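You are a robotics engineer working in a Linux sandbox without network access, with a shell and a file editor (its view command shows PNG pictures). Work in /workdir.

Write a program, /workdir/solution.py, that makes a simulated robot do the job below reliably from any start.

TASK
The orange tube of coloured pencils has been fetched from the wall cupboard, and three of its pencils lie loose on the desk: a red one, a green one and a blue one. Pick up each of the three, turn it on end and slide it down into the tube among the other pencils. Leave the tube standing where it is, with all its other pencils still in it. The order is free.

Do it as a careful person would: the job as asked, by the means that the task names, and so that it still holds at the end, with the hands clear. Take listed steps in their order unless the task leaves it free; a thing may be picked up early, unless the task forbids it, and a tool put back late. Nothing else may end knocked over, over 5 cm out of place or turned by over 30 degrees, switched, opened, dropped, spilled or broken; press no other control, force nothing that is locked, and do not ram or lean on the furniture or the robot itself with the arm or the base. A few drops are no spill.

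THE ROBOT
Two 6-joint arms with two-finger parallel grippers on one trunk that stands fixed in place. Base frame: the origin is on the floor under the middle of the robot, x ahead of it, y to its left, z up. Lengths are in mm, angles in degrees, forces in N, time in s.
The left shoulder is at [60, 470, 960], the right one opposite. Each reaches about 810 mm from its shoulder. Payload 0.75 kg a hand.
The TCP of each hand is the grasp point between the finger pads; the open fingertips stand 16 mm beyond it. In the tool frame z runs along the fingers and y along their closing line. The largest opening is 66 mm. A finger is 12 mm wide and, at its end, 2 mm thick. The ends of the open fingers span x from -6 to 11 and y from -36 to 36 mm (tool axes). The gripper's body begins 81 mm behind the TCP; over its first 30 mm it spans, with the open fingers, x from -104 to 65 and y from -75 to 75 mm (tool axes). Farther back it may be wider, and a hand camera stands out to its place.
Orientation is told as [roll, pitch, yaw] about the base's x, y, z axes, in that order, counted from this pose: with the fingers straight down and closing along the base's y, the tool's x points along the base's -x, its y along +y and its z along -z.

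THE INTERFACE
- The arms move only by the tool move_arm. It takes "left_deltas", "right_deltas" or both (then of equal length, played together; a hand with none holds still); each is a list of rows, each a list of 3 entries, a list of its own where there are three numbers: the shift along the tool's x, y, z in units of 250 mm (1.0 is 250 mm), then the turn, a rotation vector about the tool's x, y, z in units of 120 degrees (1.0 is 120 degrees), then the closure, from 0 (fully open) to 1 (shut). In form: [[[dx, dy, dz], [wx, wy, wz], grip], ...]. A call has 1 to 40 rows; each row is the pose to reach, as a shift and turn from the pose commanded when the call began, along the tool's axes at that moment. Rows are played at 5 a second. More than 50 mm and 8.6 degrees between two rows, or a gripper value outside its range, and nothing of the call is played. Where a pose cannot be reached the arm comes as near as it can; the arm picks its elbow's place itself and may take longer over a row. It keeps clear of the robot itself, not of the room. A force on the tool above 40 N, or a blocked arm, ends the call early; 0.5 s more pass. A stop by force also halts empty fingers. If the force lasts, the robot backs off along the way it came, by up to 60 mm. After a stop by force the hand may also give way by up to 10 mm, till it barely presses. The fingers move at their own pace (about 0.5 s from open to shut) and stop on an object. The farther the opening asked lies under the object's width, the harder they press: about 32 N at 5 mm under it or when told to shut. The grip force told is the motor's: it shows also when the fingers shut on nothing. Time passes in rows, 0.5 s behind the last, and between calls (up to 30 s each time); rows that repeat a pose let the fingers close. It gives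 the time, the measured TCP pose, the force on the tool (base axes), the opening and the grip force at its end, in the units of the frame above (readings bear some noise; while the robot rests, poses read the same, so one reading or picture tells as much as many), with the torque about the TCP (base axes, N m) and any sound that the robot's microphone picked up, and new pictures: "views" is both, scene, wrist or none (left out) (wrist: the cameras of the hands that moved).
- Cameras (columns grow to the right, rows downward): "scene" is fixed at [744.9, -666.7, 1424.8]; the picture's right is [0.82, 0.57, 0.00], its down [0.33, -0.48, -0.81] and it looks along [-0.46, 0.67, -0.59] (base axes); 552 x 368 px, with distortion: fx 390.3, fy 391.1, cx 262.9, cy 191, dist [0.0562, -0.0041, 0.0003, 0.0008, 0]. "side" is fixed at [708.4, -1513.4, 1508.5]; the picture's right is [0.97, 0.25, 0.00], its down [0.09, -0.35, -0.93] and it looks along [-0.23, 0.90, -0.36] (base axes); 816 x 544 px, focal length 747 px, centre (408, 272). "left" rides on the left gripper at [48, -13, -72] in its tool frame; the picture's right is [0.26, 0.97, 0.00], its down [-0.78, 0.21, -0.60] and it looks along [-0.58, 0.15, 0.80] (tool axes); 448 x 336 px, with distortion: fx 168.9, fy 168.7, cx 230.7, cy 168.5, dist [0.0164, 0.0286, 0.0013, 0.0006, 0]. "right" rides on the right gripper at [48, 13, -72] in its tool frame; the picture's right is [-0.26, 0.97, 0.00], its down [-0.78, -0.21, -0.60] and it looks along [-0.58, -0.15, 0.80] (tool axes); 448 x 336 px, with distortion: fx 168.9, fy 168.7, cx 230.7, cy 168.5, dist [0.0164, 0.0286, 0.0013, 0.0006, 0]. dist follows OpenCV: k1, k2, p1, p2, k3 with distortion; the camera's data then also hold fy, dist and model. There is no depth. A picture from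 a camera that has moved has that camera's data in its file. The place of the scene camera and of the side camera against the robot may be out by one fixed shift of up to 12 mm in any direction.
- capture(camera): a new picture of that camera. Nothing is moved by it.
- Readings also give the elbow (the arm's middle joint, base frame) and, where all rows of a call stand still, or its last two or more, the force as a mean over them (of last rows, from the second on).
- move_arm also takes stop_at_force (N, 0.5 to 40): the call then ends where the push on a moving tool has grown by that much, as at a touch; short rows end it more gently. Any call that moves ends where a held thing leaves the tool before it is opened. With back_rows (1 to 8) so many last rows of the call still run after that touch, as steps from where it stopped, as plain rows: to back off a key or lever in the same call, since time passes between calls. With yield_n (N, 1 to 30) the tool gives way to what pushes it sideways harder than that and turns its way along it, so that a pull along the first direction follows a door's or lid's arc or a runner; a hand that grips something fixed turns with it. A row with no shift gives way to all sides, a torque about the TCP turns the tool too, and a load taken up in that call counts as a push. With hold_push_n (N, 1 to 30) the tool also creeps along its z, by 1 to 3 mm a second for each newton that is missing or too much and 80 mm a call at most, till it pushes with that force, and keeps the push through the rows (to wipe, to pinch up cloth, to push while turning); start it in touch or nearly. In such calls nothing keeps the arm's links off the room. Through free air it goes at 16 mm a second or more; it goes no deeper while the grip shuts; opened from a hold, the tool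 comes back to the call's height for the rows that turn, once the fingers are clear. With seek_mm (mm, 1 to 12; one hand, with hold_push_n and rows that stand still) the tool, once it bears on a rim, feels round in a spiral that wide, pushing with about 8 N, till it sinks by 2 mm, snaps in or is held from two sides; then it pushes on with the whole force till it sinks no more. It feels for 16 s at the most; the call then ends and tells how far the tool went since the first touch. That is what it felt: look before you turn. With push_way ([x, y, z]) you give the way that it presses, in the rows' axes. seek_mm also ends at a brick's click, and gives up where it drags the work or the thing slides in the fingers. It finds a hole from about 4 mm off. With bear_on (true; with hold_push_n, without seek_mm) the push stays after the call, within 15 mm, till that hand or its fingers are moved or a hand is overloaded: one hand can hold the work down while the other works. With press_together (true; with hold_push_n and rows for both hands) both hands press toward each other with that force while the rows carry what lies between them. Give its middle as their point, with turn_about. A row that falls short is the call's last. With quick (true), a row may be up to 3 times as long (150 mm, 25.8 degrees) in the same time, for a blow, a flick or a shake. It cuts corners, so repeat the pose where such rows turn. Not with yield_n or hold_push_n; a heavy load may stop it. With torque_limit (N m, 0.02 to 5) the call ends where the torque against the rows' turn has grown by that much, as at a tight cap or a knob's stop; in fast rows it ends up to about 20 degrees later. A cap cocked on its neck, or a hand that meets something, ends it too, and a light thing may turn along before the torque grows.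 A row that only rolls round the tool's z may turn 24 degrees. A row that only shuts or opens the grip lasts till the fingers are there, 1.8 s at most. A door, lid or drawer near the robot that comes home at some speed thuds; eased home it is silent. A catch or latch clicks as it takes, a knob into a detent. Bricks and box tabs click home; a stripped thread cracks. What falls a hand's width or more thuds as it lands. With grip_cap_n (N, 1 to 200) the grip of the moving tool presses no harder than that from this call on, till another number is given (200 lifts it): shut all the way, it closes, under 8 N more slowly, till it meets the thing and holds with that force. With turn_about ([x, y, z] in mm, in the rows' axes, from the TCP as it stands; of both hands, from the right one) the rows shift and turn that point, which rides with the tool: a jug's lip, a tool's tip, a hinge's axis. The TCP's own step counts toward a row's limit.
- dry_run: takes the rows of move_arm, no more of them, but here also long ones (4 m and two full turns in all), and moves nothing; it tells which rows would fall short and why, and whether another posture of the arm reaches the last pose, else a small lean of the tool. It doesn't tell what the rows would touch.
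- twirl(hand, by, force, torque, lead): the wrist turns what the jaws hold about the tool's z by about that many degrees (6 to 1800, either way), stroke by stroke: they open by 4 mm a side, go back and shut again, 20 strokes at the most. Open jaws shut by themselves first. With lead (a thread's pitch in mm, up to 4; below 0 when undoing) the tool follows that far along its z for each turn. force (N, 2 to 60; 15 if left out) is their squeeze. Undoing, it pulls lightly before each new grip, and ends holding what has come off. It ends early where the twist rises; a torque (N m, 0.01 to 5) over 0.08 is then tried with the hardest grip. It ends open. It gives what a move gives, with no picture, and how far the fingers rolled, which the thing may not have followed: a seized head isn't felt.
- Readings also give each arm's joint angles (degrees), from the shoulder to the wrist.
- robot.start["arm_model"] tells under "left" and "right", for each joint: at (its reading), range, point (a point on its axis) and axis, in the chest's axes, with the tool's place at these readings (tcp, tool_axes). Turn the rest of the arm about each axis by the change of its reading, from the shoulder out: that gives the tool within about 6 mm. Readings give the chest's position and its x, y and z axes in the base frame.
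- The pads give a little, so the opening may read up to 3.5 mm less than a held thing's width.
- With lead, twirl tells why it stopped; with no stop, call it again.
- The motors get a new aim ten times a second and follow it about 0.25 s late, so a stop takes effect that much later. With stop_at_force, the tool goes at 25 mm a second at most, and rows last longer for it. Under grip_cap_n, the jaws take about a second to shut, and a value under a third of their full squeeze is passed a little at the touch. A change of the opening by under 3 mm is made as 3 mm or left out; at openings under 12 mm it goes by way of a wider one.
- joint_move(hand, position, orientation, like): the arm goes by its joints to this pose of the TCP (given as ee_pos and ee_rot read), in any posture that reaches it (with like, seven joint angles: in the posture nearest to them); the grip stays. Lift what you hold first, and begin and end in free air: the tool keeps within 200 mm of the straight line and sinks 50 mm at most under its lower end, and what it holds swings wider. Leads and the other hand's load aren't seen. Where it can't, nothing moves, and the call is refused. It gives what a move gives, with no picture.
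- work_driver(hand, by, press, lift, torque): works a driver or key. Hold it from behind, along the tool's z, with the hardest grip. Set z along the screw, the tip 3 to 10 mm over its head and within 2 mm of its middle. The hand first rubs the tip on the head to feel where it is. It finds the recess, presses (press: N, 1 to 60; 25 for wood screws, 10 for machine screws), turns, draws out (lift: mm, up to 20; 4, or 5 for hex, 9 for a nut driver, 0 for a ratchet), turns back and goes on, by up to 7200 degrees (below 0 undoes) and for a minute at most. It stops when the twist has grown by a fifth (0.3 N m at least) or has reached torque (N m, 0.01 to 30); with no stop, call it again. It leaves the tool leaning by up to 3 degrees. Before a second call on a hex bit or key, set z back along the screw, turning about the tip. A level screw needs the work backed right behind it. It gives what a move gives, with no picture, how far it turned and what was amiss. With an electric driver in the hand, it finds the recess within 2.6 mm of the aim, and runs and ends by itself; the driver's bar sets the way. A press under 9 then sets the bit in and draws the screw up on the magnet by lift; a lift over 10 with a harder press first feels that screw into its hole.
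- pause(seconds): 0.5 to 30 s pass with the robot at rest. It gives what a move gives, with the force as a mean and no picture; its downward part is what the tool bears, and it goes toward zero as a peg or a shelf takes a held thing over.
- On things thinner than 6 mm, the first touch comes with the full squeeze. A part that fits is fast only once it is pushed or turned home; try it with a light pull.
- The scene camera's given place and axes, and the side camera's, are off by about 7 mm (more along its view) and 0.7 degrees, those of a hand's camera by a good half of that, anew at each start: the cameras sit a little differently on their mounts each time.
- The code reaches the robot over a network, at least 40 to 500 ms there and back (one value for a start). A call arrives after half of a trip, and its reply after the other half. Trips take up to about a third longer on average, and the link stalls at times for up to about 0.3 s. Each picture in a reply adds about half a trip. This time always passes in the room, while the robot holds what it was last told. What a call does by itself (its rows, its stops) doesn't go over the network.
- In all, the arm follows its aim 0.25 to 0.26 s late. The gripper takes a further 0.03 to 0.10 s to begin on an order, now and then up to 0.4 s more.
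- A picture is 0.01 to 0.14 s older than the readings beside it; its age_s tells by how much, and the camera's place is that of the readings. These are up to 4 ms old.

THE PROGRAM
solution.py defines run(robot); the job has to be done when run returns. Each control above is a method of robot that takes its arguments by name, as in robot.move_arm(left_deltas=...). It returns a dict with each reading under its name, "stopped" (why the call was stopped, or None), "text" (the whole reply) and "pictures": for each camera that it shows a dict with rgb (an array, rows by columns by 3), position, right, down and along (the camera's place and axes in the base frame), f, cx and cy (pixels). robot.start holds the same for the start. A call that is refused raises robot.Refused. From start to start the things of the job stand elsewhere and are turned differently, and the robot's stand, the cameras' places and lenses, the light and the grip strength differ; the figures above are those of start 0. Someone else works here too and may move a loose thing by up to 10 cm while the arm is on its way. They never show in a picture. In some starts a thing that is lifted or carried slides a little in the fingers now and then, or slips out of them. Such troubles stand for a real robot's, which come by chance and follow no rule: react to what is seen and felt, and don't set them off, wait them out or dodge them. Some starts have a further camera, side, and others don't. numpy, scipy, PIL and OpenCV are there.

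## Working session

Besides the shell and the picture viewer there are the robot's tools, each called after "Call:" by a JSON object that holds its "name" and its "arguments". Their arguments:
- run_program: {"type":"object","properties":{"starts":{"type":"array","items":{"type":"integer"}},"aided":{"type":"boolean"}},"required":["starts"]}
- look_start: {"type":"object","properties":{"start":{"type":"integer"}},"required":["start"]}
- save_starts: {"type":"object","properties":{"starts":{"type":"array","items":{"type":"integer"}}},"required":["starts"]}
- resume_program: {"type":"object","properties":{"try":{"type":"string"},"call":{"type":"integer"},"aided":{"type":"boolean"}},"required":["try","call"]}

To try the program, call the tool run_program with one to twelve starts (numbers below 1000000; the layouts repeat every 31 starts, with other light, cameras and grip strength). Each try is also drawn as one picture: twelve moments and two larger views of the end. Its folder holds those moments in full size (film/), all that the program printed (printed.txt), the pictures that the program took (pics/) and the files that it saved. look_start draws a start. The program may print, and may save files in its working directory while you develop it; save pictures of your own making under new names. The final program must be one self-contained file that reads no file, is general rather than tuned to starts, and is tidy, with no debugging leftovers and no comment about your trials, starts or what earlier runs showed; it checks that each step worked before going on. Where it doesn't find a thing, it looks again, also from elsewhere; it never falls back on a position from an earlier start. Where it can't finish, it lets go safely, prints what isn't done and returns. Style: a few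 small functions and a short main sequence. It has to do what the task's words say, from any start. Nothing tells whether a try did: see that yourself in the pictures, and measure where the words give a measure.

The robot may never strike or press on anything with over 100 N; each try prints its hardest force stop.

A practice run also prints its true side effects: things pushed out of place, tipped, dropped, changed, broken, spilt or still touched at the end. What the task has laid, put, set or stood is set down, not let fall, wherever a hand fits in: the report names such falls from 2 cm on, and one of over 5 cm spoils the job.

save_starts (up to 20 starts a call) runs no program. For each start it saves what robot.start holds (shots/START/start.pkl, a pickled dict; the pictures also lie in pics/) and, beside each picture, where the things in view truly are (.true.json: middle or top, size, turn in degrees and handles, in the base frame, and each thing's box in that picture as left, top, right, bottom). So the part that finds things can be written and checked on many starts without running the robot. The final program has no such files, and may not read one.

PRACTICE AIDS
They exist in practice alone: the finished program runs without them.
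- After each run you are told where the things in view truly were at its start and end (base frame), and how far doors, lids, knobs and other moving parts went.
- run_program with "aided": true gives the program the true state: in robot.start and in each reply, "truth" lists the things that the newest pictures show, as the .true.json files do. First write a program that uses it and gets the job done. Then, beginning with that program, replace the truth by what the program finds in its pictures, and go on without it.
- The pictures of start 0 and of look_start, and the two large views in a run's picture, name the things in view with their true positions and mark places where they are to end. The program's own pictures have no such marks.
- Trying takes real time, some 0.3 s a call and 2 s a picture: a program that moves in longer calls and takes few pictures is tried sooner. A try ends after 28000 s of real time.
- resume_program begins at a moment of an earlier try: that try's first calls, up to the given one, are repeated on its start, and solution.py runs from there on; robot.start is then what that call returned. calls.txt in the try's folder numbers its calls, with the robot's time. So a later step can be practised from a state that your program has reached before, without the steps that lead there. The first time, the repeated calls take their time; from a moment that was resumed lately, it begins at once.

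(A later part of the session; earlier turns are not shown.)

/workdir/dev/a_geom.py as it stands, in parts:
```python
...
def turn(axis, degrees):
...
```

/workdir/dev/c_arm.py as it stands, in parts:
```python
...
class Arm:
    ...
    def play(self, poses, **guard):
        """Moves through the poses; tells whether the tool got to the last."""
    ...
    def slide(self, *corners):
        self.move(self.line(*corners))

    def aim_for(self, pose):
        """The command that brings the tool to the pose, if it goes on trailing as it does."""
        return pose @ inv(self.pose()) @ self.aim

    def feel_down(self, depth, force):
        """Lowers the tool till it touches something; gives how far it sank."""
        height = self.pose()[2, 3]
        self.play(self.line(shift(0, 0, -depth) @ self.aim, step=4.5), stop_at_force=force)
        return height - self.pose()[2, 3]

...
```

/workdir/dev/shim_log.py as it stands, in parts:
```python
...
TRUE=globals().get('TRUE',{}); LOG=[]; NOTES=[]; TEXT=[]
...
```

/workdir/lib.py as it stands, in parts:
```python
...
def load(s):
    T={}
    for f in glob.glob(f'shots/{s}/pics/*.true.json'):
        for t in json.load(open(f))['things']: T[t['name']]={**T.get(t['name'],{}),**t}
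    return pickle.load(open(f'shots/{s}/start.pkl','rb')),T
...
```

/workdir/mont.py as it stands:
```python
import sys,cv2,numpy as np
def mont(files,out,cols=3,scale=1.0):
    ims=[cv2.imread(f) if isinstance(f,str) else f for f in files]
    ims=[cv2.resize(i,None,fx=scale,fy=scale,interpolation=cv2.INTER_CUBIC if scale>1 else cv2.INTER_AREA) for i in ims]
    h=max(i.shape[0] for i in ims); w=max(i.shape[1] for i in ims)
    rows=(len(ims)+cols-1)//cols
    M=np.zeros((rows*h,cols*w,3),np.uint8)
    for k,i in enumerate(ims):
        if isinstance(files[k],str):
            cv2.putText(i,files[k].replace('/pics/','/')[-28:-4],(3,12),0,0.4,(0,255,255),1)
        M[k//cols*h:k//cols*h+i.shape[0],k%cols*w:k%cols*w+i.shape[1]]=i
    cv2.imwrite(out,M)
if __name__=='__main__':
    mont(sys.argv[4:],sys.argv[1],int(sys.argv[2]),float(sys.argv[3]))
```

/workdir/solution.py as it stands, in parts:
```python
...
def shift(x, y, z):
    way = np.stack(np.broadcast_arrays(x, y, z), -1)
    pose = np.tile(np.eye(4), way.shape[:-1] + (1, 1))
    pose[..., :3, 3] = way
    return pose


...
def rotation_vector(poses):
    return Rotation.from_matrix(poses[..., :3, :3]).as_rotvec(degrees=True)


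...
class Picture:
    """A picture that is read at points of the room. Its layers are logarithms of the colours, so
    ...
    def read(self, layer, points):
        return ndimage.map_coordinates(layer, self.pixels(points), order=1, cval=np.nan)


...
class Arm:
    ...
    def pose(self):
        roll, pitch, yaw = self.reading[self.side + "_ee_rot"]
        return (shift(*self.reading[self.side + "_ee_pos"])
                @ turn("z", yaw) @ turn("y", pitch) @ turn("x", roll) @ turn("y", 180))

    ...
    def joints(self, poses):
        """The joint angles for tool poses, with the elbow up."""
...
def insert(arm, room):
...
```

```bash
cd /workdir && cat > tr.sh <<'E'
#!/bin/bash
grep -v -e capture -e find_tube -e survey -e 'pick_up  None' -e 'choose_view' runs/$1/trace.txt | sed 's/stopped in row/STOP/;s/ ([a-z]* hand): the force on the tool changed by as much as was asked.*err/ err/;s/ cpu [0-9.]*//;s/, /,/g;s/  */ /g;s/ rows//' | cut -c1-${2:-200}
E
chmod +x tr.sh; ls -l --time-style=full-iso runs/009_start*/{log.pkl,solution.py} | awk '{print $7,$9}'; ./tr.sh 009_start5 | grep " l " | awk '{print $1,$3,$(NF-9),$(NF-8),$(NF-7)}' | head -0; python - <<'E'
import re
for l in open('/workdir/runs/009_start5/trace.txt'):
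    m=re.match(r'(\d+) t \S+ l (\d+).*err (\[.*?\]) (\S+)deg',l)
    if m and int(m[1])<305: print(m[1],m[3].replace('  ',' '),m[4],end=' | ')
print()
for l in open('/workdir/runs/009_start5/trace.txt'):
    m=re.match(r'(\d+) t \S+ r (\d+) rows 5 (\[.*?\]).*F (\[.*?\])',l)
    if m: print(m[1],m[3].split(',')[2],m[4],end=' | ')
E
```

```text
02:29:37.124767115 runs/009_start2/log.pkl
02:22:46.442578802 runs/009_start2/solution.py
02:28:47.256769355 runs/009_start23/log.pkl
02:22:46.645093307 runs/009_start23/solution.py
02:55:01.792698644 runs/009_start5/log.pkl
02:22:46.845070895 runs/009_start5/solution.py
02:26:30.096775515 runs/009_start8/log.pkl
02:22:46.747391118 runs/009_start8/solution.py
1 [1.4 0.9 1.1] 0.7 | 16 [-0.4 0.5 5.6] 0.7 | 18 [-2.6 2.7 -3.4] 0.6 | 22 [ 3.1 1. -7.5] 2.0 | 28 [ 0.8 0.6 -8.3] 1.4 | 32 [ 5.5  1.7 -12.2] 2.6 | 38 [ 4.2  2.6 -13. ] 2.0 | 42 [ 7.9  1.2 -18.3] 3.7 | 48 [ 5.7  1.3 -21.3] 3.4 | 52 [ 9.1  1.9 -21.6] 4.4 | 58 [ 8.5  3.1 -24.9] 3.9 | 62 [ 11.1  0.5 -27.1] 5.2 | 67 [ 23.7 -2.7 -22.5] 6.3 | 72 [ 13.2  0.5 -19. ] 4.2 | 74 [ 9.5 -0.1 -30.4] 4.8 | 78 [ 12.4  0.8 -32.2] 6.3 | 84 [ 10.2  1.3 -37.9] 6.1 | 88 [ 14.4  0.2 -39.4] 7.5 | 94 [ 12.3  0.7 -46.3] 6.8 | 98 [ 15.7  0.1 -45.6] 8.3 | 104 [ 12.9  0.5 -52.9] 8.0 | 108 [ 17.7  1.3 -52.1] 9.3 | 112 [ 11.4  0.7 -54.1] 8.0 | 118 [ 15.6 -0.5 -49.1] 8.8 | 122 [ 14.8 -0.2 -45.1] 6.6 | 127 [ 32.4 -5.5 -24.1] 7.4 | 132 [ 14.  -1.7 -28.1] 5.6 | 134 [ 12.9 -0.8 -42.7] 6.3 | 138 [ 17.4 -0.6 -42.7] 7.6 | 144 [ 14.6 -0.3 -50.3] 7.2 | 148 [ 18.4 -0.4 -50.1] 8.6 | 154 [ 16.  -0. -57.3] 8.0 | 158 [ 19.6 -0. -57.4] 9.5 | 164 [ 17.4  3.1 -66.6] 9.2 | 168 [ 21.  1.3 -64.5] 10.4 | 174 [ 18.  4.3 -73.5] 10.0 | 178 [ 22.6  1.2 -71.1] 11.2 | 183 [ 53.9 -7.8 -55.2] 12.2 | 188 [ 23.3  0.3 -63.7] 10.0 | 190 [ 18.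  1.9 -81.6] 10.8 | 194 [ 23.9  1.3 -72.5] 11.5 | 200 [ 20.5  4.4 -81.8] 11.1 | 204 [ 25.7  1.9 -77.4] 12.1 | 210 [ 23.4  4. -87.8] 11.9 | 214 [ 28.2  1.4 -84.5] 13.3 | 220 [ 25.6  2.1 -96.1] 12.6 | 224 [ 29.8  0.5 -91.5] 14.5 | 230 [ 26.   3.8 -105.4] 14.0 | 234 [ 30.  0.9 -99.4] 15.3 | 238 [ 25.3  0.3 -104.2] 14.0 | 243 [ 67.6 -10.8 -60.5] 14.3 | 248 [ 30.1 -2.5 -81.2] 12.9 | 250 [ 24.7 -0.4 -99.9] 13.4 | 254 [ 30.8 -2. -95.3] 14.9 | 260 [ 26.3  1.8 -109.8] 14.4 | 264 [ 31.  -1.4 -102.8] 16.0 | 270 [ 26.   2.8 -115.5] 15.3 | 274 [ 32.8  -0.2 -110.2] 17.0 | 280 [ 27.3  0.2 -123.6] 16.5 | 284 [ 33.   1.6 -119.4] 18.1 | 288 [ 28.2  4. -124.9] 16.3 | 295 [ 77.2 -9.8 -74.1] 17.0 | 300 [ 26.5  1. -81.7] 15.5 | 302 [ -7.8  6.4 -25.9] 14.1 | 303 [ -1.7 -0.2 -11.5] 1.3 | 304 [ 1.1 -0.8 -2.9] 0.8 | 
24  1069.4] [-4.8, -5.5, -1.2] | 34  1094.2] [2.5, 3.8, 1.2] | 44  1084.9] [-8.3, -9.9, -1.9] | 54  1103.0] [-9.2, -11.0, -2.0] | 64  1072.3] [-7.8, -9.4, -3.1] | 80  1090.8] [-7.8, -9.8, -3.2] | 90  1073.2] [-3.4, -4.3, -1.5] | 100  1076.6] [-8.7, -11.1, -2.5] | 114  1062.3] [-8.5, -9.7, -3.2] | 124  1080.0] [-5.5, -8.3, -2.6] | 140  1070.9] [-1.0, -2.0, -2.2] | 150  1075.3] [-9.5, -10.8, -2.5] | 160  1083.2] [-9.3, -11.0, -2.8] | 170  1071.1] [-2.9, -3.8, -0.8] | 180  1080.9] [-8.0, -11.0, -2.3] | 196  1069.5] [-7.6, -9.5, -3.4] | 206  1095.1] [1.0, 2.6, -1.0] | 216  1089.1] [-8.5, -10.7, -3.6] | 226  1104.9] [-8.9, -12.2, -2.8] | 240  1098.2] [3.2, 3.9, 0.0] | 256  1074.2] [-3.8, -5.3, -1.3] | 266  1071.1] [-7.8, -10.7, -3.2] | 276  1081.9] [-8.7, -10.2, -2.9] | 290  963.1] [5.5, 5.0, -4.2] | 340  1091.7] [-9.6, -10.9, -2.7] | 350  1070.1] [-6.6, -9.4, -3.3] | 360  1095.7] [-1.0, 1.9, -0.2] | 374  1092.2] [-10.2, -11.9, -1.7] | 388  1081.8] [-8.9, -11.3, -1.5] | 404  1070.5] [-0.8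, -1.1, -0.9] | 414  1082.8] [-8.9, -11.6, -2.4] | 424  1092.1] [4.3, 5.1, 1.6] | 438  1073.7] [-5.2, -7.7, -1.1] | 452  1076.5] [-8.4, -10.7, -2.0] | 
```

```bash
cd /workdir && cat > pic.py <<'E'
import sys,pickle,cv2,numpy as np
from mont import mont
def pics(run,idx):
    L=pickle.load(open(f'runs/{run}/log.pkl','rb')); out=[]
    for i in idx:
        for c,p in L[i][2]['pictures'].items():
            im=p['rgb'][...,::-1].copy(); cv2.putText(im,f'{run} {i} {c}',(3,12),0,0.4,(0,255,255),1); out.append(im[:336,:448] if c!='scene' else cv2.resize(im,(448,299)))
    return out
if __name__=='__main__':
    ims=[]
    for a in sys.argv[3:]:
        r,i=a.split(':'); ims+=pics(r,[int(x) for x in i.split(',')])
    mont(ims,'v/a.png',int(sys.argv[1]),float(sys.argv[2]))
E
python pic.py 3 1 009_start8:3,4,5,7,9,21,23,36; grep -n capture runs/009_start8/trace.txt | head -16 | cut -d: -f2 | tr '\n' ' '
```

```text
3 capture {'camera' 4 capture {'camera' 5 capture {'camera' 7 capture {'camera' 9 capture {'camera' 17 capture {'camera' 18 capture {'camera' 19 capture {'camera' 21 capture {'camera' 23 capture {'camera' 30 capture {'camera' 31 capture {'camera' 32 capture {'camera' 34 capture {'camera' 36 capture {'camera' 43 capture {'camera' 
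```

View /workdir/v/a.png

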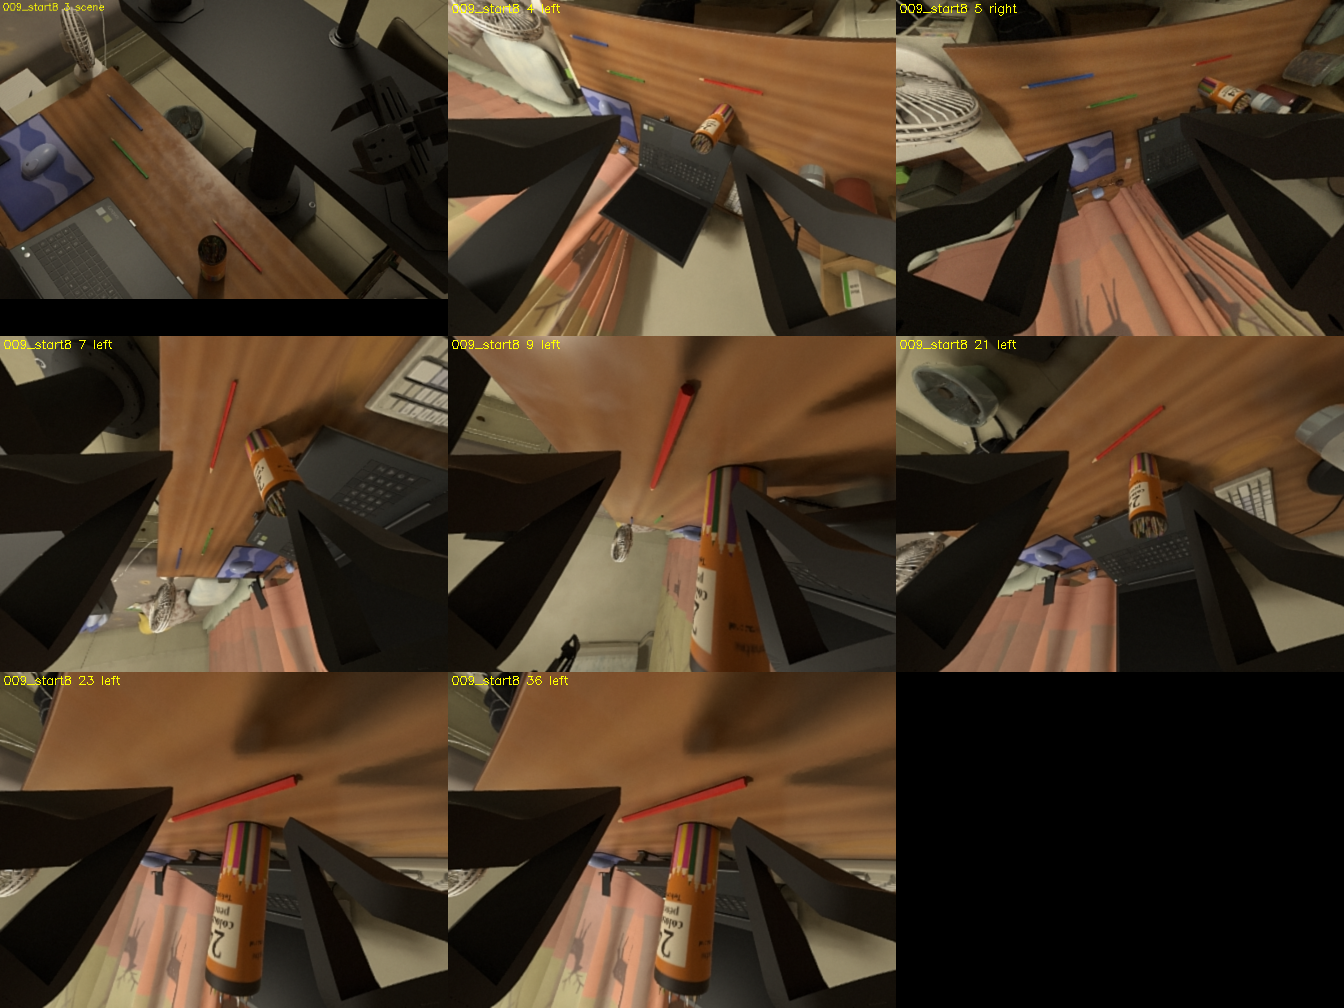

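```bash
cd /workdir && cat > dev/load.py <<'E'
import pickle,numpy as np,types
def module(parts='a_geom b_see c_arm d_plan e_steps'):
    m=types.ModuleType('m'); exec(compile(''.join(open(f'/workdir/dev/{f}.py').read() for f in parts.split()),'/workdir/solution.py','exec'),m.__dict__); return m
def log(run): return pickle.load(open(f'/workdir/runs/{run}/log.pkl','rb'))
def notes(run): return pickle.load(open(f'/workdir/runs/{run}/notes.pkl','rb'))
class Replay:
    def __init__(s,o): s.o=o; s.start=o
    def capture(s,camera): return s.o
def picture(m,L,i):
    p=m.Picture(Replay(L[i][2]),L[i][1]['camera']); p.index=i; return p
E
python - <<'E'
import sys; sys.path.insert(0,'dev')
from load import *
m=module(); np.set_printoptions(precision=1,suppress=True,linewidth=200)
from scipy.spatial.transform import Rotation as Rot
for run,side,lim in (('009_start5','left',70),('009_start2','left',70),('009_start23','right',60)):
    L=log(run); a=m.Arm(Replay(L[0][2]),side); print(run)
    for i,(n,k,o) in enumerate(L[:lim]):
        if side+'_deltas' in k:
            d,w,g=k[side+'_deltas'][-1]; X=m.shift(*np.array(d)*250); X[:3,:3]=Rot.from_rotvec(np.array(w)*120,degrees=True).as_matrix()
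            a.aim=a.aim@X; a.reading=o
            print(i,len(k[side+'_deltas']),np.array(w)*120,'dq',a.joints(a.pose())-a.joints(a.aim),'rot',m.rotation_vector(a.pose()@np.linalg.inv(a.aim)),[l for l in o['text'].split('\n') if not l.startswith(('left_','right_','chest','time','left joints','right joints'))] and 'X')
            if o['stopped']: a.aim=a.pose()
print(log('009_start5')[48][2]['text'])
E
```

```text
009_start5
1 7 [ 25.8 -15.5  11.8] dq [ 0.8  0.6 -0.7 -0.8  0.9  0.5] rot [-0.2  0.7 -0.1] []
16 9 [ 26.4 -17.2 -51.9] dq [ 0.5 -0.5 -0.4  0.4  1.1 -0.5] rot [-0.6 -0.1 -0.4] []
18 22 [ -50.8   14.  -143.8] dq [ 0.3 -0.2  1.2 -0.3 -0.   0.5] rot [-0.2  0.5  0.3] []
22 23 [ 50.8 -14.  143.8] dq [ 0.6  1.4 -0.5  0.6  1.  -1.5] rot [-0.3  1.9  0.3] []
28 22 [ -50.8   14.  -143.8] dq [ 0.1  1.   0.3 -0.3 -0.  -0.2] rot [-0.1  1.4  0.3] []
32 22 [ 50.8 -14.  143.8] dq [ 1.1  2.3 -1.   0.9  1.7 -1.5] rot [-0.1  2.6  0. ] []
38 22 [ -50.8   14.  -143.8] dq [ 0.4  2.  -0.4 -0.2  0.2 -0.3] rot [-0.1  1.9  0.4] []
42 22 [ 50.8 -14.  143.8] dq [ 1.2  3.4 -1.4  1.2  1.9 -2.1] rot [0.  3.7 0.1] []
48 22 [ -50.8   14.  -143.8] dq [ 0.2  3.2 -1.   0.3  0.2 -1.2] rot [0.4 3.4 0.3] []
52 22 [ 50.8 -14.  143.8] dq [ 1.4  4.  -1.7  1.9  2.2 -2.9] rot [0.2 4.4 0.2] []
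58 22 [ -50.8   14.  -143.8] dq [ 0.5  4.1 -1.7  0.3  0.6 -1.4] rot [0.3 3.9 0.3] []
62 22 [ 50.8 -14.  143.8] dq [ 1.3  5.  -2.   1.8  2.1 -3.3] rot [0.2 5.2 0.4] []
67 9 [-26.4  17.2  51.9] dq [ 2.6  6.8 -2.  -2.3  1.8  1.4] rot [0.6 6.2 0.2] []
009_start2
1 6 [ 25.7 -15.6  11.7] dq [ 0.6  0.6 -0.7 -0.5  1.1  0.1] rot [-0.  1.  0.] []
16 6 [ 34.4  21.3 -10.4] dq [ 0.3 -1.   0.7  0.2  0.4 -0.4] rot [0.2 0.3 0.1] []
18 22 [-112.2  -11.4   90.5] dq [ 0.1 -0.5 -0.9 -1.3  0.8  1. ] rot [-0.   1.   1.1] []
22 25 [112.2  11.4 -90.5] dq [ 0.2 -0.4  0.3  0.1  0.3 -0.3] rot [0.1 0.3 0.1] []
29 6 [-34.4 -21.3  10.4] dq [ 1.6  1.1  0.2 -1.3  0.9  0.9] rot [-0.1  2.1  0.2] []
44 6 [ 34.4  21.3 -10.4] dq [ 0.6  0.   0.2  0.3  1.  -0.5] rot [ 0.3  1.1 -0.1] []
46 27 [-112.2  -11.4   90.5] dq [ 0.4 -0.8 -0.5 -1.7  0.   1. ] rot [-0.3  1.7  0.8] []
50 22 [112.2  11.4 -90.5] dq [ 0.4  0.2 -0.4  0.3  0.6 -0.8] rot [0.3 0.8 0.3] []
56 29 [-112.2  -11.4   90.5] dq [ 0.6 -0.7 -0.  -1.   0.7  1.3] rot [0.8 0.7 1.1] []
60 32 [112.2  11.4 -90.5] dq [ 0.7 -0.5  0.   0.8  1.2 -1.2] rot [0.7 1.  0.1] []
66 23 [-112.2  -11.4   90.5] dq [ 0.1 -1.4  0.4 -1.   0.5  1.4] rot [0.5 0.9 0.4] []
009_start23
2 5 [-25.3 -15.7 -11.8] dq [ 0.4  0.5 -0.2 -0.5  0.1  0.4] rot [-0.5  0.3 -0.1] []
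6 12 [ 12.9  24.1 -78.2] dq [-0.2 -0.8 -0.3  0.8  0.4 -0.1] rot [ 0.9 -0.5 -0.3] []
8 8 [ -7.7 -18.3   1.4] dq [ 0.2 -0.6 -0.4  0.5  0.5 -0.2] rot [ 0.5 -0.7  0.2] []
10 1 [-0.6  0.5  0.4] dq [ 0.1 -0.5 -0.3  1.   0.5 -0.7] rot [ 0.8 -0.7  0.2] []
11 9 [ 0.  0. -0.] dq [ 0.1 -4.9  0.1 -1.8  3.7  2.7] rot [ 0.9 -0.7  0.2] X
12 2 [-0.  0.  0.] dq [-0. -0. -0. -0.  0.  0.] rot [-0.  0. -0.] []
13 7 [-0.1  0.4  0.1] dq [-0.2  1.   0.9  0.3 -0.5 -0.3] rot [ 0.2  1.4 -0.2] []
14 25 [-68.2  24.2 146.2] dq [ 0.  -0.3  0.3 -1.1 -0.4  0.2] rot [-1.  -0.4 -0.4] []
15 2 [-0.  0.  0.] dq [ 0.1 -0.3 -0.7 -1.1  0.1  0.8] rot [-0.8 -0.7  0.1] []
20 3 [-0. -0.  0.] dq [ 0.4 -0.2 -0.8 -1.   0.1  0.8] rot [-0.7 -0.7  0.4] []
24 34 [-0. -0.  0.] dq [ 0.2 -0.3 -0.7 -1.1  0.1  0.7] rot [-0.6 -0.7  0.6] []
26 2 [-0. -0.  0.] dq [ 0.1 -0.2 -0.5 -0.9 -0.   0.2] rot [-0.4 -0.8  0.5] []
27 5 [-0. -0.  0.] dq [ 0.   2.   0.4 -0.5 -0.5 -0. ] rot [-1.6  1.6 -0.3] []
30 14 [ 18.7 -55.9 -84.9] dq [ 0.9  0.9 -0.6 -0.5 -0.2  1.2] rot [-0.3  0.5 -0.3] []
34 12 [ 11.2  23.  -78. ] dq [-0.1 -0.6  0.7 -0.2  0.4  0.7] rot [-0.3  0.4 -0.7] []
36 8 [-7.2 -6.5  0.6] dq [ 0.2 -0.6 -0.3 -0.9  0.3  0.6] rot [-0.4 -0.7  0.2] []
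38 1 [-0.6 -0.4  0.3] dq [ 0.1 -0.5 -0.2 -0.8  0.3  0.4] rot [-0.4 -0.5  0.2] []
39 9 [ 0.  0. -0.] dq [ 0.1 -3.5 -0.1 -1.6  3.4  1.8] rot [-0.5 -0.3  0.1] X
40 2 [ 0.  0. -0.] dq [ 0.   0.  -0.1 -0.1  0.7  0.1] rot [-0.2  0.6  0.1] []
41 7 [ 0.4 -0.1 -0.2] dq [-0.3  1.9  0.   0.2  0.6  0.1] rot [-0.7  2.4 -0.3] []
42 25 [-92.5  24.2 132.1] dq [-0.  -0.7  0.3 -0.6 -0.3  0.4] rot [-0.5 -0.3 -0.3] []
43 2 [ 0. -0.  0.] dq [-0.  -0.7 -0.8 -0.4  0.3  1. ] rot [-0.1 -0.5  0.1] []
48 3 [ 0. -0.  0.] dq [-0.  -0.6 -0.8 -0.5  0.5  1. ] rot [-0.1 -0.5  0.3] []
52 34 [ 0. -0. -0.] dq [-0.1 -0.9 -0.3 -0.4  0.3  0.8] rot [ 0.1 -0.4  0.2] []
54 2 [ 0. -0. -0.] dq [-0.1 -0.9  0.  -0.1  0.1  0.3] rot [ 0.3 -0.6  0.1] []
55 5 [ 0. -0. -0.] dq [-0.2  1.2  0.9  0.2 -0.3  0. ] rot [-0.9  1.9 -0.5] []
58 15 [ 26.5 -63.8 -84.3] dq [-0.6  0.8 -1.   0.6  1.1  0.2] rot [ 0.1  1.1 -0.2] []
time_s: 91.7
left_ee_pos: [505.6, 243.6, 996.6]
left_ee_rot: [70.1, 0.0, 175.7]
left_ft_force: [-18.7, 1.3, 0.1]
left_torque: [0.27, -0.17, 0.31]
left_width: 66.0
left_grasp_force: 0.1
left_joint angles: [4.9, 27.8, 0.0, 88.5, 72.2, 80.8, 155.2]
left_elbow: [252.0, 454.1, 1198.1]
right_ee_pos: [495.9, 99.3, 1099.0]
right_ee_rot: [-18.3, 89.2, -126.2]
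right_ft_force: [5.0, 6.7, 0.9]
right_torque: [-0.16, 0.0, -0.21]
right_width: 5.5
right_grasp_force: 31.9
right_joint angles: [45.3, 39.7, 0.0, 60.1, 107.2, 28.3, 70.5]
right_elbow: [227.1, -301.1, 1153.0]
left joints allow a turn about the tool's z of: [330.0, -20.0]
chest position: [-0.0, -0.0, 960.1]
chest axes: [[1.0, 0.0, 0.0], [0.0, 1.0, 0.0], [0.0, 0.0, 1.0]]
```

```bash
cd /workdir && ./tr.sh 009_start2 170 | grep -v -e find_pencil | sed -n '22,42p'; sed -n '48,54p' runs/009_start2/calls.txt | cut -c1-100; python - <<'E'
import sys; sys.path.insert(0,'dev')
from load import *
L=log('009_start5'); print(L[24][2]['stopped']); print(L[34][2]['stopped']); print(log('009_start8')[13][2]['stopped']); print(L[302][2]['stopped'])
E
python pic.py 4 0.9 009_start2:17,19,21,23,25,28,53,91 009_start23:17,19,21,23 009_start5:17,19,25,291
```

```text
 insert None
29 t 49.1 l 6 [302.9,302.6,1153.6] [-24.6,-15.2,-8.1] F [1.1,0.5,-7.0] w 66.0 err [ 2.9 2.6 -6.4] 2.1deg q [-21 -13 89 -21 84 -11]
30 t 52.9 r 16 [303.6,-296.7,1159.7] [24.3,-16.6,8.1] F [10.2,6.4,8.6] w 66.0 err [ 3.6 3.3 -0.3] 0.7deg q [ 23 -13 88 20 83 12]
 choose_grasp G(0.4 right green pt=True lean=10 direct=True)
34 t 56.1 r 11 [406.7,-235.1,993.3] [-5.9,-4.4,89.6] F [-12.7,-9.4,-4.2] w 66.0 err [-1.9 -3.5 0. ] 0.9deg q [ 34 19 82 0 71 -55]
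36 t 58.3 r 8 [437.1,-214.6,807.8] [-0.3,-10.0,90.2] F [4.0,3.1,4.7] w 66.0 err [2.1 1. 7.5] 0.3deg q [ 30 41 87 12 47 -67]
38 t 59.2 r 1 [434.4,-214.7,784.2] [0.2,-10.1,89.8] F [4.2,2.2,4.6] w 33.0 err [1.5 1.9 6.4] 0.1deg q [ 30 44 88 13 44 -68]
39 t 61.0 r 9 6 [433.9,-215.1,767.3] [0.4,-10.1,89.6] F [-4.8,-2.2,0.7] w 33.0 STOP 6 err [ 1. 1.5 28.3] 0.2deg q [ 30 46 88 13 42 -69]
40 t 62.1 r 2 [433.9,-215.0,767.4] [0.4,-10.1,89.8] F [2.0,2.4,0.5] w 6.5 err [0. 0.1 0.1] 0.2deg q [ 30 46 88 13 42 -69]
41 t 64.1 r 7 [432.0,-215.8,952.9] [1.4,-9.2,90.2] F [-2.4,-1.0,-7.5] w 6.5 err [ -3. -0.2 -12.4] 1.7deg q [ 31 29 76 9 72 -62]
42 t 69.9 r 26 [334.6,57.0,1169.2] [7.4,79.3,-64.9] F [-2.3,-2.9,2.7] w 6.5 err [-1.1 -2.8 4.1] 1.5deg q [46 35 55 78 62 93]
43 t 70.9 r 2 [334.0,57.5,1126.3] [6.1,79.6,-65.6] F [3.5,2.0,5.5] w 6.5 err [-1.7 -2.3 6.2] 1.2deg q [45 36 62 83 62 85]
44 t 72.7 l 6 [377.6,188.9,1018.3] [-58.4,6.4,-14.6] F [1.5,0.0,5.3] w 66.0 err [-1.3 4.4 -1. ] 1.1deg q [-18 22 91 -61 78 13]
46 t 78.8 l 27 [210.4,55.7,1021.1] [68.6,3.2,-87.9] F [0.2,-1.4,5.5] w 66.0 err [0.5 2.6 3.2] 1.9deg q [-95 31 85 67 88 -23]
 measure_held green ([ 3. -1. 61.] [0. 0. 1.]) TRUE [335.0,70.0,1064.0] 114.0 3 [977.0,1151.0]
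48 t 80.1 r 3 [331.5,59.7,1097.5] [6.2,79.6,-65.6] F [3.5,1.5,6.0] w 6.5 err [-1.2 -1.1 6.4] 1.2deg q [46 37 66 86 61 79]
50 t 85.2 l 22 [380.7,187.1,1019.4] [-58.3,6.1,-14.2] F [0.4,-1.9,4.3] w 66.0 err [1.8 2.6 0.1] 0.9deg q [-18 22 91 -61 78 13]
 measure_held green ([ 1. 1. 32.] [0. 0. 1.]) TRUE [333.0,72.0,1035.0] 117.0 3 [948.0,1122.0]
 line_up 32.0
52 t 87.8 r 34 5 [331.7,60.4,1073.7] [9.3,80.8,-62.7] F [-4.0,-3.1,-1.3] w 6.2 STOP 9 err [ -1. -0.4 131.6] 1.7deg q [46 39 69 90 61 73]
54 t 89.2 r 4 [332.5,61.0,1091.7] [2.2,79.5,-69.6] F [9.4,8.6,2.8] w 6.2 err [-0.2 0.2 0.6] 0.7deg q [46 38 66 86 61 79]
48 80.1 s move_arm
49 80.2 s capture
50 85.2 s move_arm
51 85.3 s capture
52 87.8 s move_arm
53 87.8 s capture
54 89.2 s move_arm
stopped in row 10 (right hand): the force on the tool changed by as much as was asked; the commanded pose now lies on the row's line, as far along as the tool got
stopped in row 2 (right hand): the force on the tool changed by as much as was asked; the commanded pose now lies on the row's line, as far along as the tool got
stopped in row 5 (left hand): the held thing left the tool; the commanded pose is now the measured one
stopped in row 8 (left hand): the force on the tool passed its limit at 47 N (the readings are from after the stop); the commanded pose is now the measured one
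```

View /workdir/v/a.png

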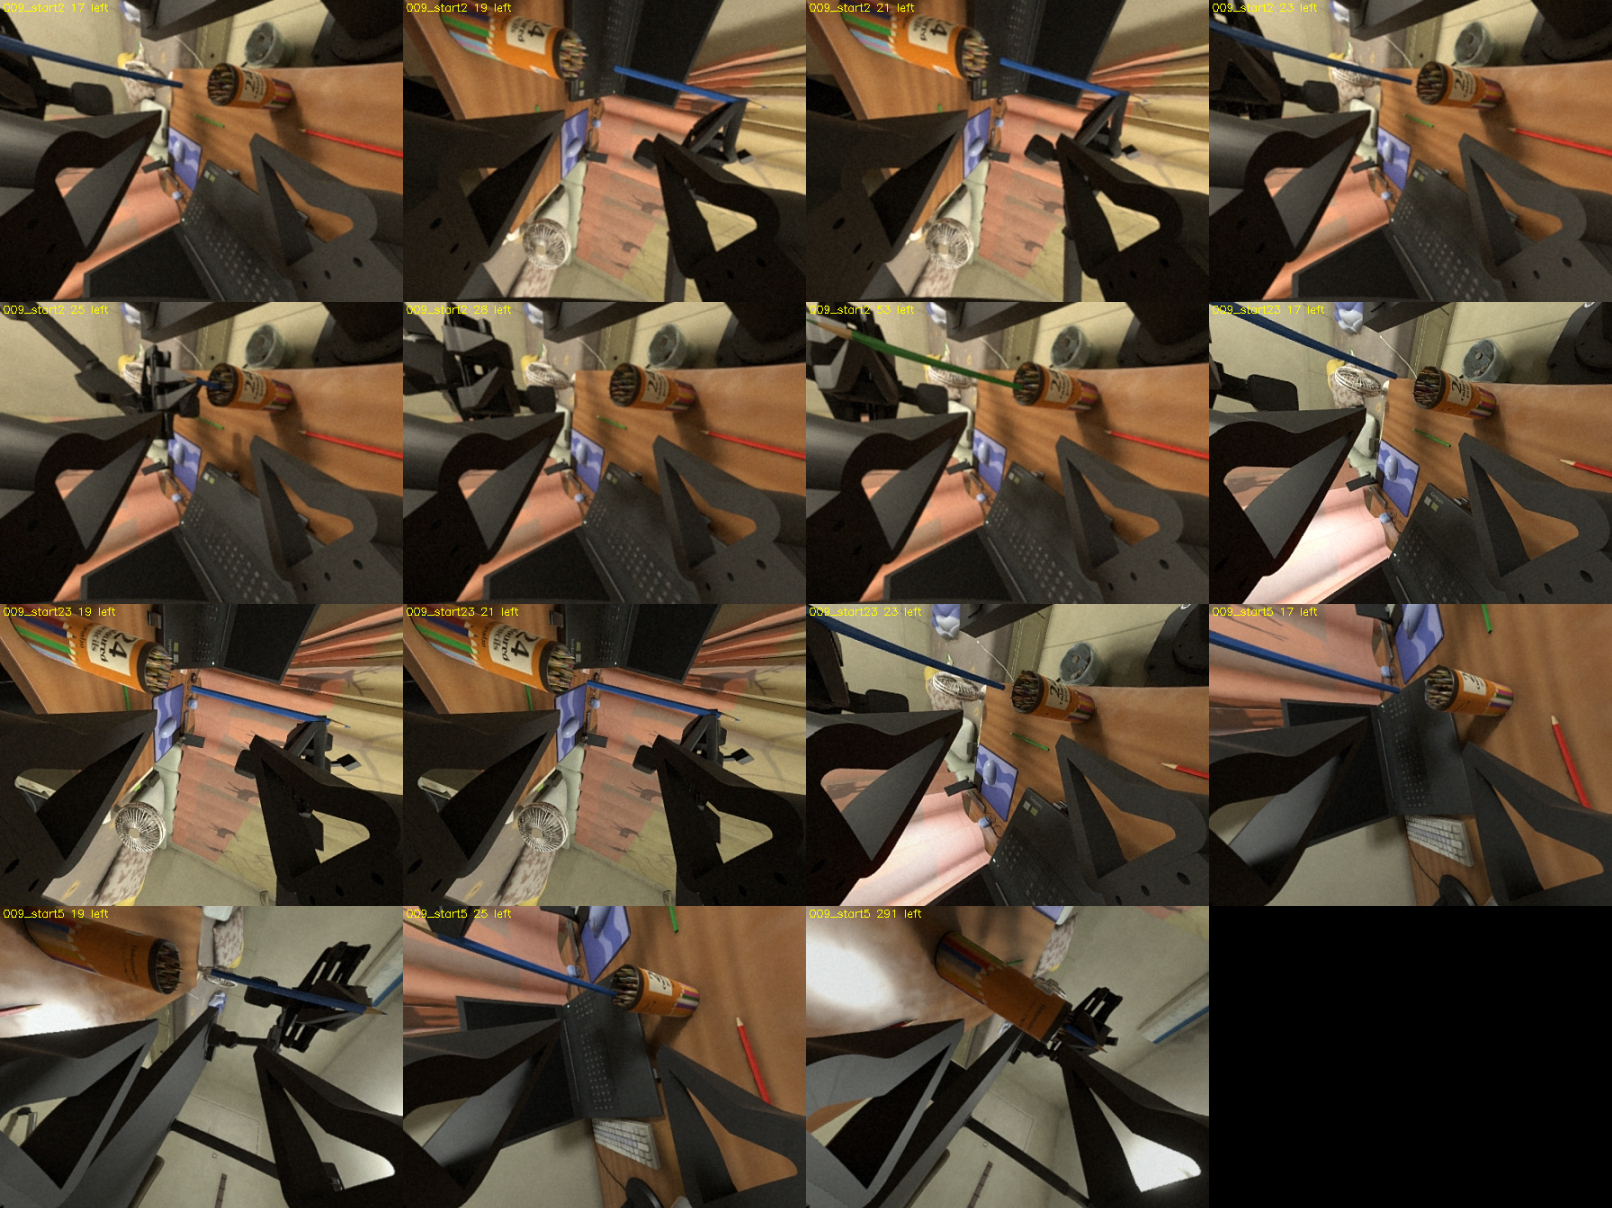

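```bash
cd /workdir && cat > /tmp/exp.py <<'E'

def run(robot):
    arms = Arm(robot, "left"), Arm(robot, "right")
    arms[0].other, arms[1].other = arms[::-1]
    a=arms[1]; a.closure=1.0
    base=a.pose()
    def show(tag):
        o=robot.capture(camera='left'); t,p=TRUE['tube'],TRUE[COL]
        print(tag,'p',(a.pose()-base)[:3,3],'F',a.reading['right_ft_force'],'STOP' if a.reading['stopped'] else '','tube',t['centre'][:2],t['tilt'],t['yaw'],'pen',np.subtract(p['centre'],t['centre'])[:2],p['tilt'],p['foot_top_z'][0],'hang',round(a.pose()[2,3]-p['foot_top_z'][0]))
    for k in range(12):
        off=9*np.sqrt(k/11)*turn('z',137*k)[:2,0]
        g=a.aim_for(shift(*off,0)@base) if k==0 else shift(*off,0)@base
        a.slide(shift(0,0,40)@g,g)
        sunk=a.feel_down(55,12); show(f'probe {k}')
        if sunk<45:
            c=a.aim
            ok=a.play([shift(*(min(j,5)*turn('z',50*j)[:2,0]),-2.*j)@c for j in range(1,20)],stop_at_force=14); show('   wiggle')
        a.slide(shift(0,0,base[2,3]+40-a.aim[2,3])@a.aim)
COL='green'
E
cd dev; cat a_geom.py b_see.py c_arm.py d_plan.py /tmp/exp.py shim_log.py > ../solution.py
```

```text
(no output)
```

Call:
{"name": "resume_program", "arguments": {"try": "009_start2", "call": 50, "aided": true}}

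```text
start 2: the program ran to its end; ended at 158 s after 50 calls; force stops 0; side effects: pencil tube tipped; pencil tipped; pencil tipped; pencil tipped; pencil tipped; pencil tipped; picture: runs/010_start2/film.png
truly, at the start (base frame, mm): bright red coloured pencil middle [385.0, 215.0, 753.0], turned 90.0 degrees; pencil tube middle [332.0, 71.0, 833.0], turned -151.0 degrees; grass green coloured pencil middle [435.0, -154.0, 753.0], turned 90.0 degrees; royal blue coloured pencil middle [355.0, -285.0, 753.0], turned 90.0 degrees; bright orange coloured pencil middle [311.0, 73.0, 840.0], turned 176.0 degrees; beige coloured pencil middle [318.0, 87.0, 841.0], turned 131.0 degrees; lemon yellow coloured pencil middle [312.0, 64.0, 839.0], turned -162.0 degrees; dark green coloured pencil middle [321.0, 74.0, 840.0], turned 165.0 degrees; mint coloured pencil middle [326.0, 81.0, 841.0], turned 120.0 degrees; lilac coloured pencil middle [329.0, 60.0, 841.0], turned -105.0 degrees; teal coloured pencil middle [322.0, 52.0, 840.0], turned -117.0 degrees; navy blue coloured pencil middle [322.0, 65.0, 839.0], turned -150.0 degrees; lime green coloured pencil middle [325.0, 91.0, 840.0], turned 108.0 degrees; sky blue coloured pencil middle [334.0, 92.0, 841.0], turned 86.0 degrees; ochre coloured pencil middle [343.0, 68.0, 841.0], turned -15.0 degrees; dark purple coloured pencil middle [339.0, 51.0, 840.0], turned -72.0 degrees
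truly, at the end (base frame, mm): bright red coloured pencil middle [385.0, 215.0, 753.0], turned 90.0 degrees; pencil tube middle [298.0, 179.0, 778.0], turned -163.0 degrees; grass green coloured pencil middle [329.0, 95.0, 1066.0], turned 140.0 degrees; royal blue coloured pencil middle [297.0, 197.0, 762.0], turned -162.0 degrees; black coloured pencil middle [312.0, 206.0, 776.0], turned 19.0 degrees; dark brown coloured pencil middle [303.0, 210.0, 779.0], turned -163.0 degrees; light pink coloured pencil middle [297.0, 207.0, 777.0], turned 18.0 degrees; dark purple coloured pencil middle [290.0, 205.0, 777.0], turned 18.0 degrees; laptop middle [660.0, 108.0, 821.0], turned -90.0 degrees; laptop stand middle [655.0, 108.0, 797.0], turned -90.0 degrees; lid middle [566.0, 505.0, 923.0], turned -90.0 degrees; enter key middle [642.0, 382.0, 774.0], slid to -0.0 (shut 0.0, open 3.0); laptop lid middle [782.0, 108.0, 991.0], turned to 114.0 degrees (shut 0.0, open 114.0); water bottle middle [566.0, 505.0, 839.0], turned -90.0 degrees; lamp head middle [660.0, 446.0, 1206.0], turned to 0.0 degrees (shut 0.0, open 60.0)
truly, parts that move: lamp head turns from 0 (shut) to 60 (open) degrees: 0 at the start, 0 to 0 on the way, 0 at the end; fan rotor turns from 0 (shut) to 360 (open) degrees: -0 at the start, -0 to -0 on the way, -0 at the end; left mouse button slides from 0 (shut) to 1 (open) mm: -0 at the start, -0 to -0 on the way, -0 at the end; phone stand plate turns from 0 (shut) to 50 (open) degrees: -0 at the start, -0 to -0 on the way, -0 at the end; enter key slides from 0 (shut) to 3 (open) mm: -0 at the start, -0 to -0 on the way, -0 at the end; laptop lid turns from 0 (shut) to 114 (open) degrees: 114 at the start, 114 to 114 on the way, 114 at the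 end
probe 0 p [  0.2  -0.1 -52.4] F [2.8, 1.2, 4.9]  tube [331.0, 101.0] 20 -152.0 pen [ -3. -11.] 16 903.0 hang 139
probe 1 p [ -2.    2.3 -52.9] F [2.3, 2.1, 5.5]  tube [298.0, 179.0] 90 -163.0 pen [ 27. -86.] 16 902.0 hang 140
probe 2 p [ -1.2  -2.7 -53.1] F [3.3, 2.2, 5.1]  tube [298.0, 179.0] 90 -163.0 pen [ 28. -91.] 16 902.0 hang 139
probe 3 p [  3.1   3.6 -52.7] F [4.0, 1.6, 5.0]  tube [298.0, 179.0] 90 -163.0 pen [ 32. -85.] 16 902.0 hang 140
probe 4 p [ -5.9   0.1 -52.1] F [3.9, 1.7, 5.0]  tube [298.0, 179.0] 90 -163.0 pen [ 24. -89.] 16 903.0 hang 139
probe 5 p [  3.4  -2.2 -53.1] F [2.6, 2.6, 6.1]  tube [298.0, 179.0] 90 -163.0 pen [ 32. -91.] 16 902.0 hang 139
probe 6 p [ -1.6   6.8 -53.3] F [3.9, 2.5, 5.7]  tube [298.0, 179.0] 90 -163.0 pen [ 27. -82.] 16 902.0 hang 139
probe 7 p [ -5.4  -4.6 -52.2] F [3.8, 1.9, 5.5]  tube [298.0, 179.0] 90 -163.0 pen [ 24. -94.] 16 903.0 hang 139
   wiggle p [ -2.1  -7.4 -74.2] F [10.2, 10.6, -0.3] STOP tube [298.0, 179.0] 90 -163.0 pen [ 27. -96.] 16 881.0 hang 139
probe 8 p [  5.   -0.4 -40.5] F [4.1, 3.0, 5.5]  tube [298.0, 179.0] 90 -163.0 pen [ 35. -89.] 17 915.0 hang 139
probe 9 p [ -7.8   1.2 -40.5] F [2.8, 3.1, 5.5]  tube [298.0, 179.0] 90 -163.0 pen [ 22. -87.] 17 915.0 hang 139
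probe 10 p [  0.7  -9.7 -40.5] F [3.4, 2.7, 5.7]  tube [298.0, 179.0] 90 -163.0 pen [ 30. -98.] 17 915.0 hang 139
probe 11 p [  1.5   4.4 -40.2] F [3.5, 2.5, 5.3]  tube [298.0, 179.0] 90 -163.0 pen [ 31. -84.] 17 915.0 hang 139
```

```bash
cd /workdir && ./tr.sh 009_start2 170 | grep -v -e find_pencil | tail -18 | head -14; sed -i "s/a=arms\[1\]/a=arms[0]/;s/camera='left'/camera='right'/;s/right_ft/left_ft/;s/COL='green'/COL='red'/;s/range(12)/range(22)/;s/9\*np.sqrt(k\/11)/15*np.sqrt(k\/21)/;s/feel_down(55,12)/feel_down(150 if k%4==1 else 70,14)/;s/if sunk<45/if 0/" /tmp/exp.py; cd dev; cat a_geom.py b_see.py c_arm.py d_plan.py /tmp/exp.py shim_log.py > ../solution.py
```

```text
87 t 144.0 l 9 6 [385.6,284.8,768.4] [0.3,-10.2,-89.9] F [0.6,-1.0,4.7] w 33.8 STOP 6 err [-1.5 4.2 32.3] 0.4deg q [-25 36 108 -17 33 79]
88 t 145.3 l 2 [384.1,284.7,768.0] [0.1,-10.2,-89.9] F [-0.6,-0.1,0.9] w 6.5 err [-1.5 -0.1 -0.4] 0.2deg q [-25 36 108 -17 33 79]
89 t 147.2 l 7 [383.7,285.2,953.9] [-1.5,-9.3,-89.7] F [0.3,-0.2,-7.2] w 6.5 err [ -1.3 0.6 -11.4] 1.6deg q [-25 15 95 -10 67 69]
90 t 152.9 l 25 [334.3,84.0,1173.3] [-4.2,79.4,61.8] F [-5.6,5.5,0.3] w 6.5 err [-2.5 2.2 0.2] 1.0deg q [-30 21 75 -80 83 -84]
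91 t 153.9 l 2 [335.4,83.2,1133.7] [-3.7,79.3,62.1] F [1.6,1.5,5.0] w 6.5 err [-1.4 1.4 5.6] 1.0deg q [-30 23 80 -81 82 -77]
92 t 156.1 r 8 [393.8,-35.1,1019.6] [58.2,6.0,22.2] F [-16.2,-11.7,-3.7] w 65.8 err [-0.4 -0.2 0.3] 0.8deg q [35 42 61 60 76 1]
94 t 161.8 r 25 [206.7,74.0,1019.6] [-69.6,3.6,96.6] F [1.8,-20.6,-1.8] w 65.8 err [-1.9 2.2 1.7] 0.7deg q [ 94 50 52 -70 85 8]
 measure_held red ([-2. -3. 53.] [0. 0. 1.]) TRUE [330.0,68.0,1057.0] -111.0 176 [969.0,1144.0]
96 t 163.1 l 3 [336.5,84.7,1113.2] [-3.7,79.3,62.1] F [1.6,-0.3,5.4] w 6.5 err [-2.3 -0.1 6.1] 1.0deg q [-30 24 83 -81 81 -73]
98 t 168.2 r 22 [395.2,-33.1,1026.0] [58.4,4.9,22.6] F [3.8,2.3,6.3] w 65.8 err [1. 1.8 6.7] 0.4deg q [35 42 60 60 76 1]
 measure_held red ([-1. -1. 33.] [0. 0. 1.]) TRUE [331.0,70.0,1037.0] -111.0 176 [949.0,1125.0]
 line_up 33.0
100 t 176.1 l 36 5 [338.1,84.5,953.6] [-3.8,79.6,61.8] F [2.3,0.0,5.1] w 6.5 err [-0.7 -0.3 4.5] 0.9deg q [-30 40 93 -86 79 -47]
102 t 177.3 l 2 [338.4,84.7,952.6] [-4.0,79.5,61.8] F [2.2,-0.6,3.5] w 20.5 err [-0.4 -0.1 3.5] 0.9deg q [-30 40 94 -86 79 -47]
```

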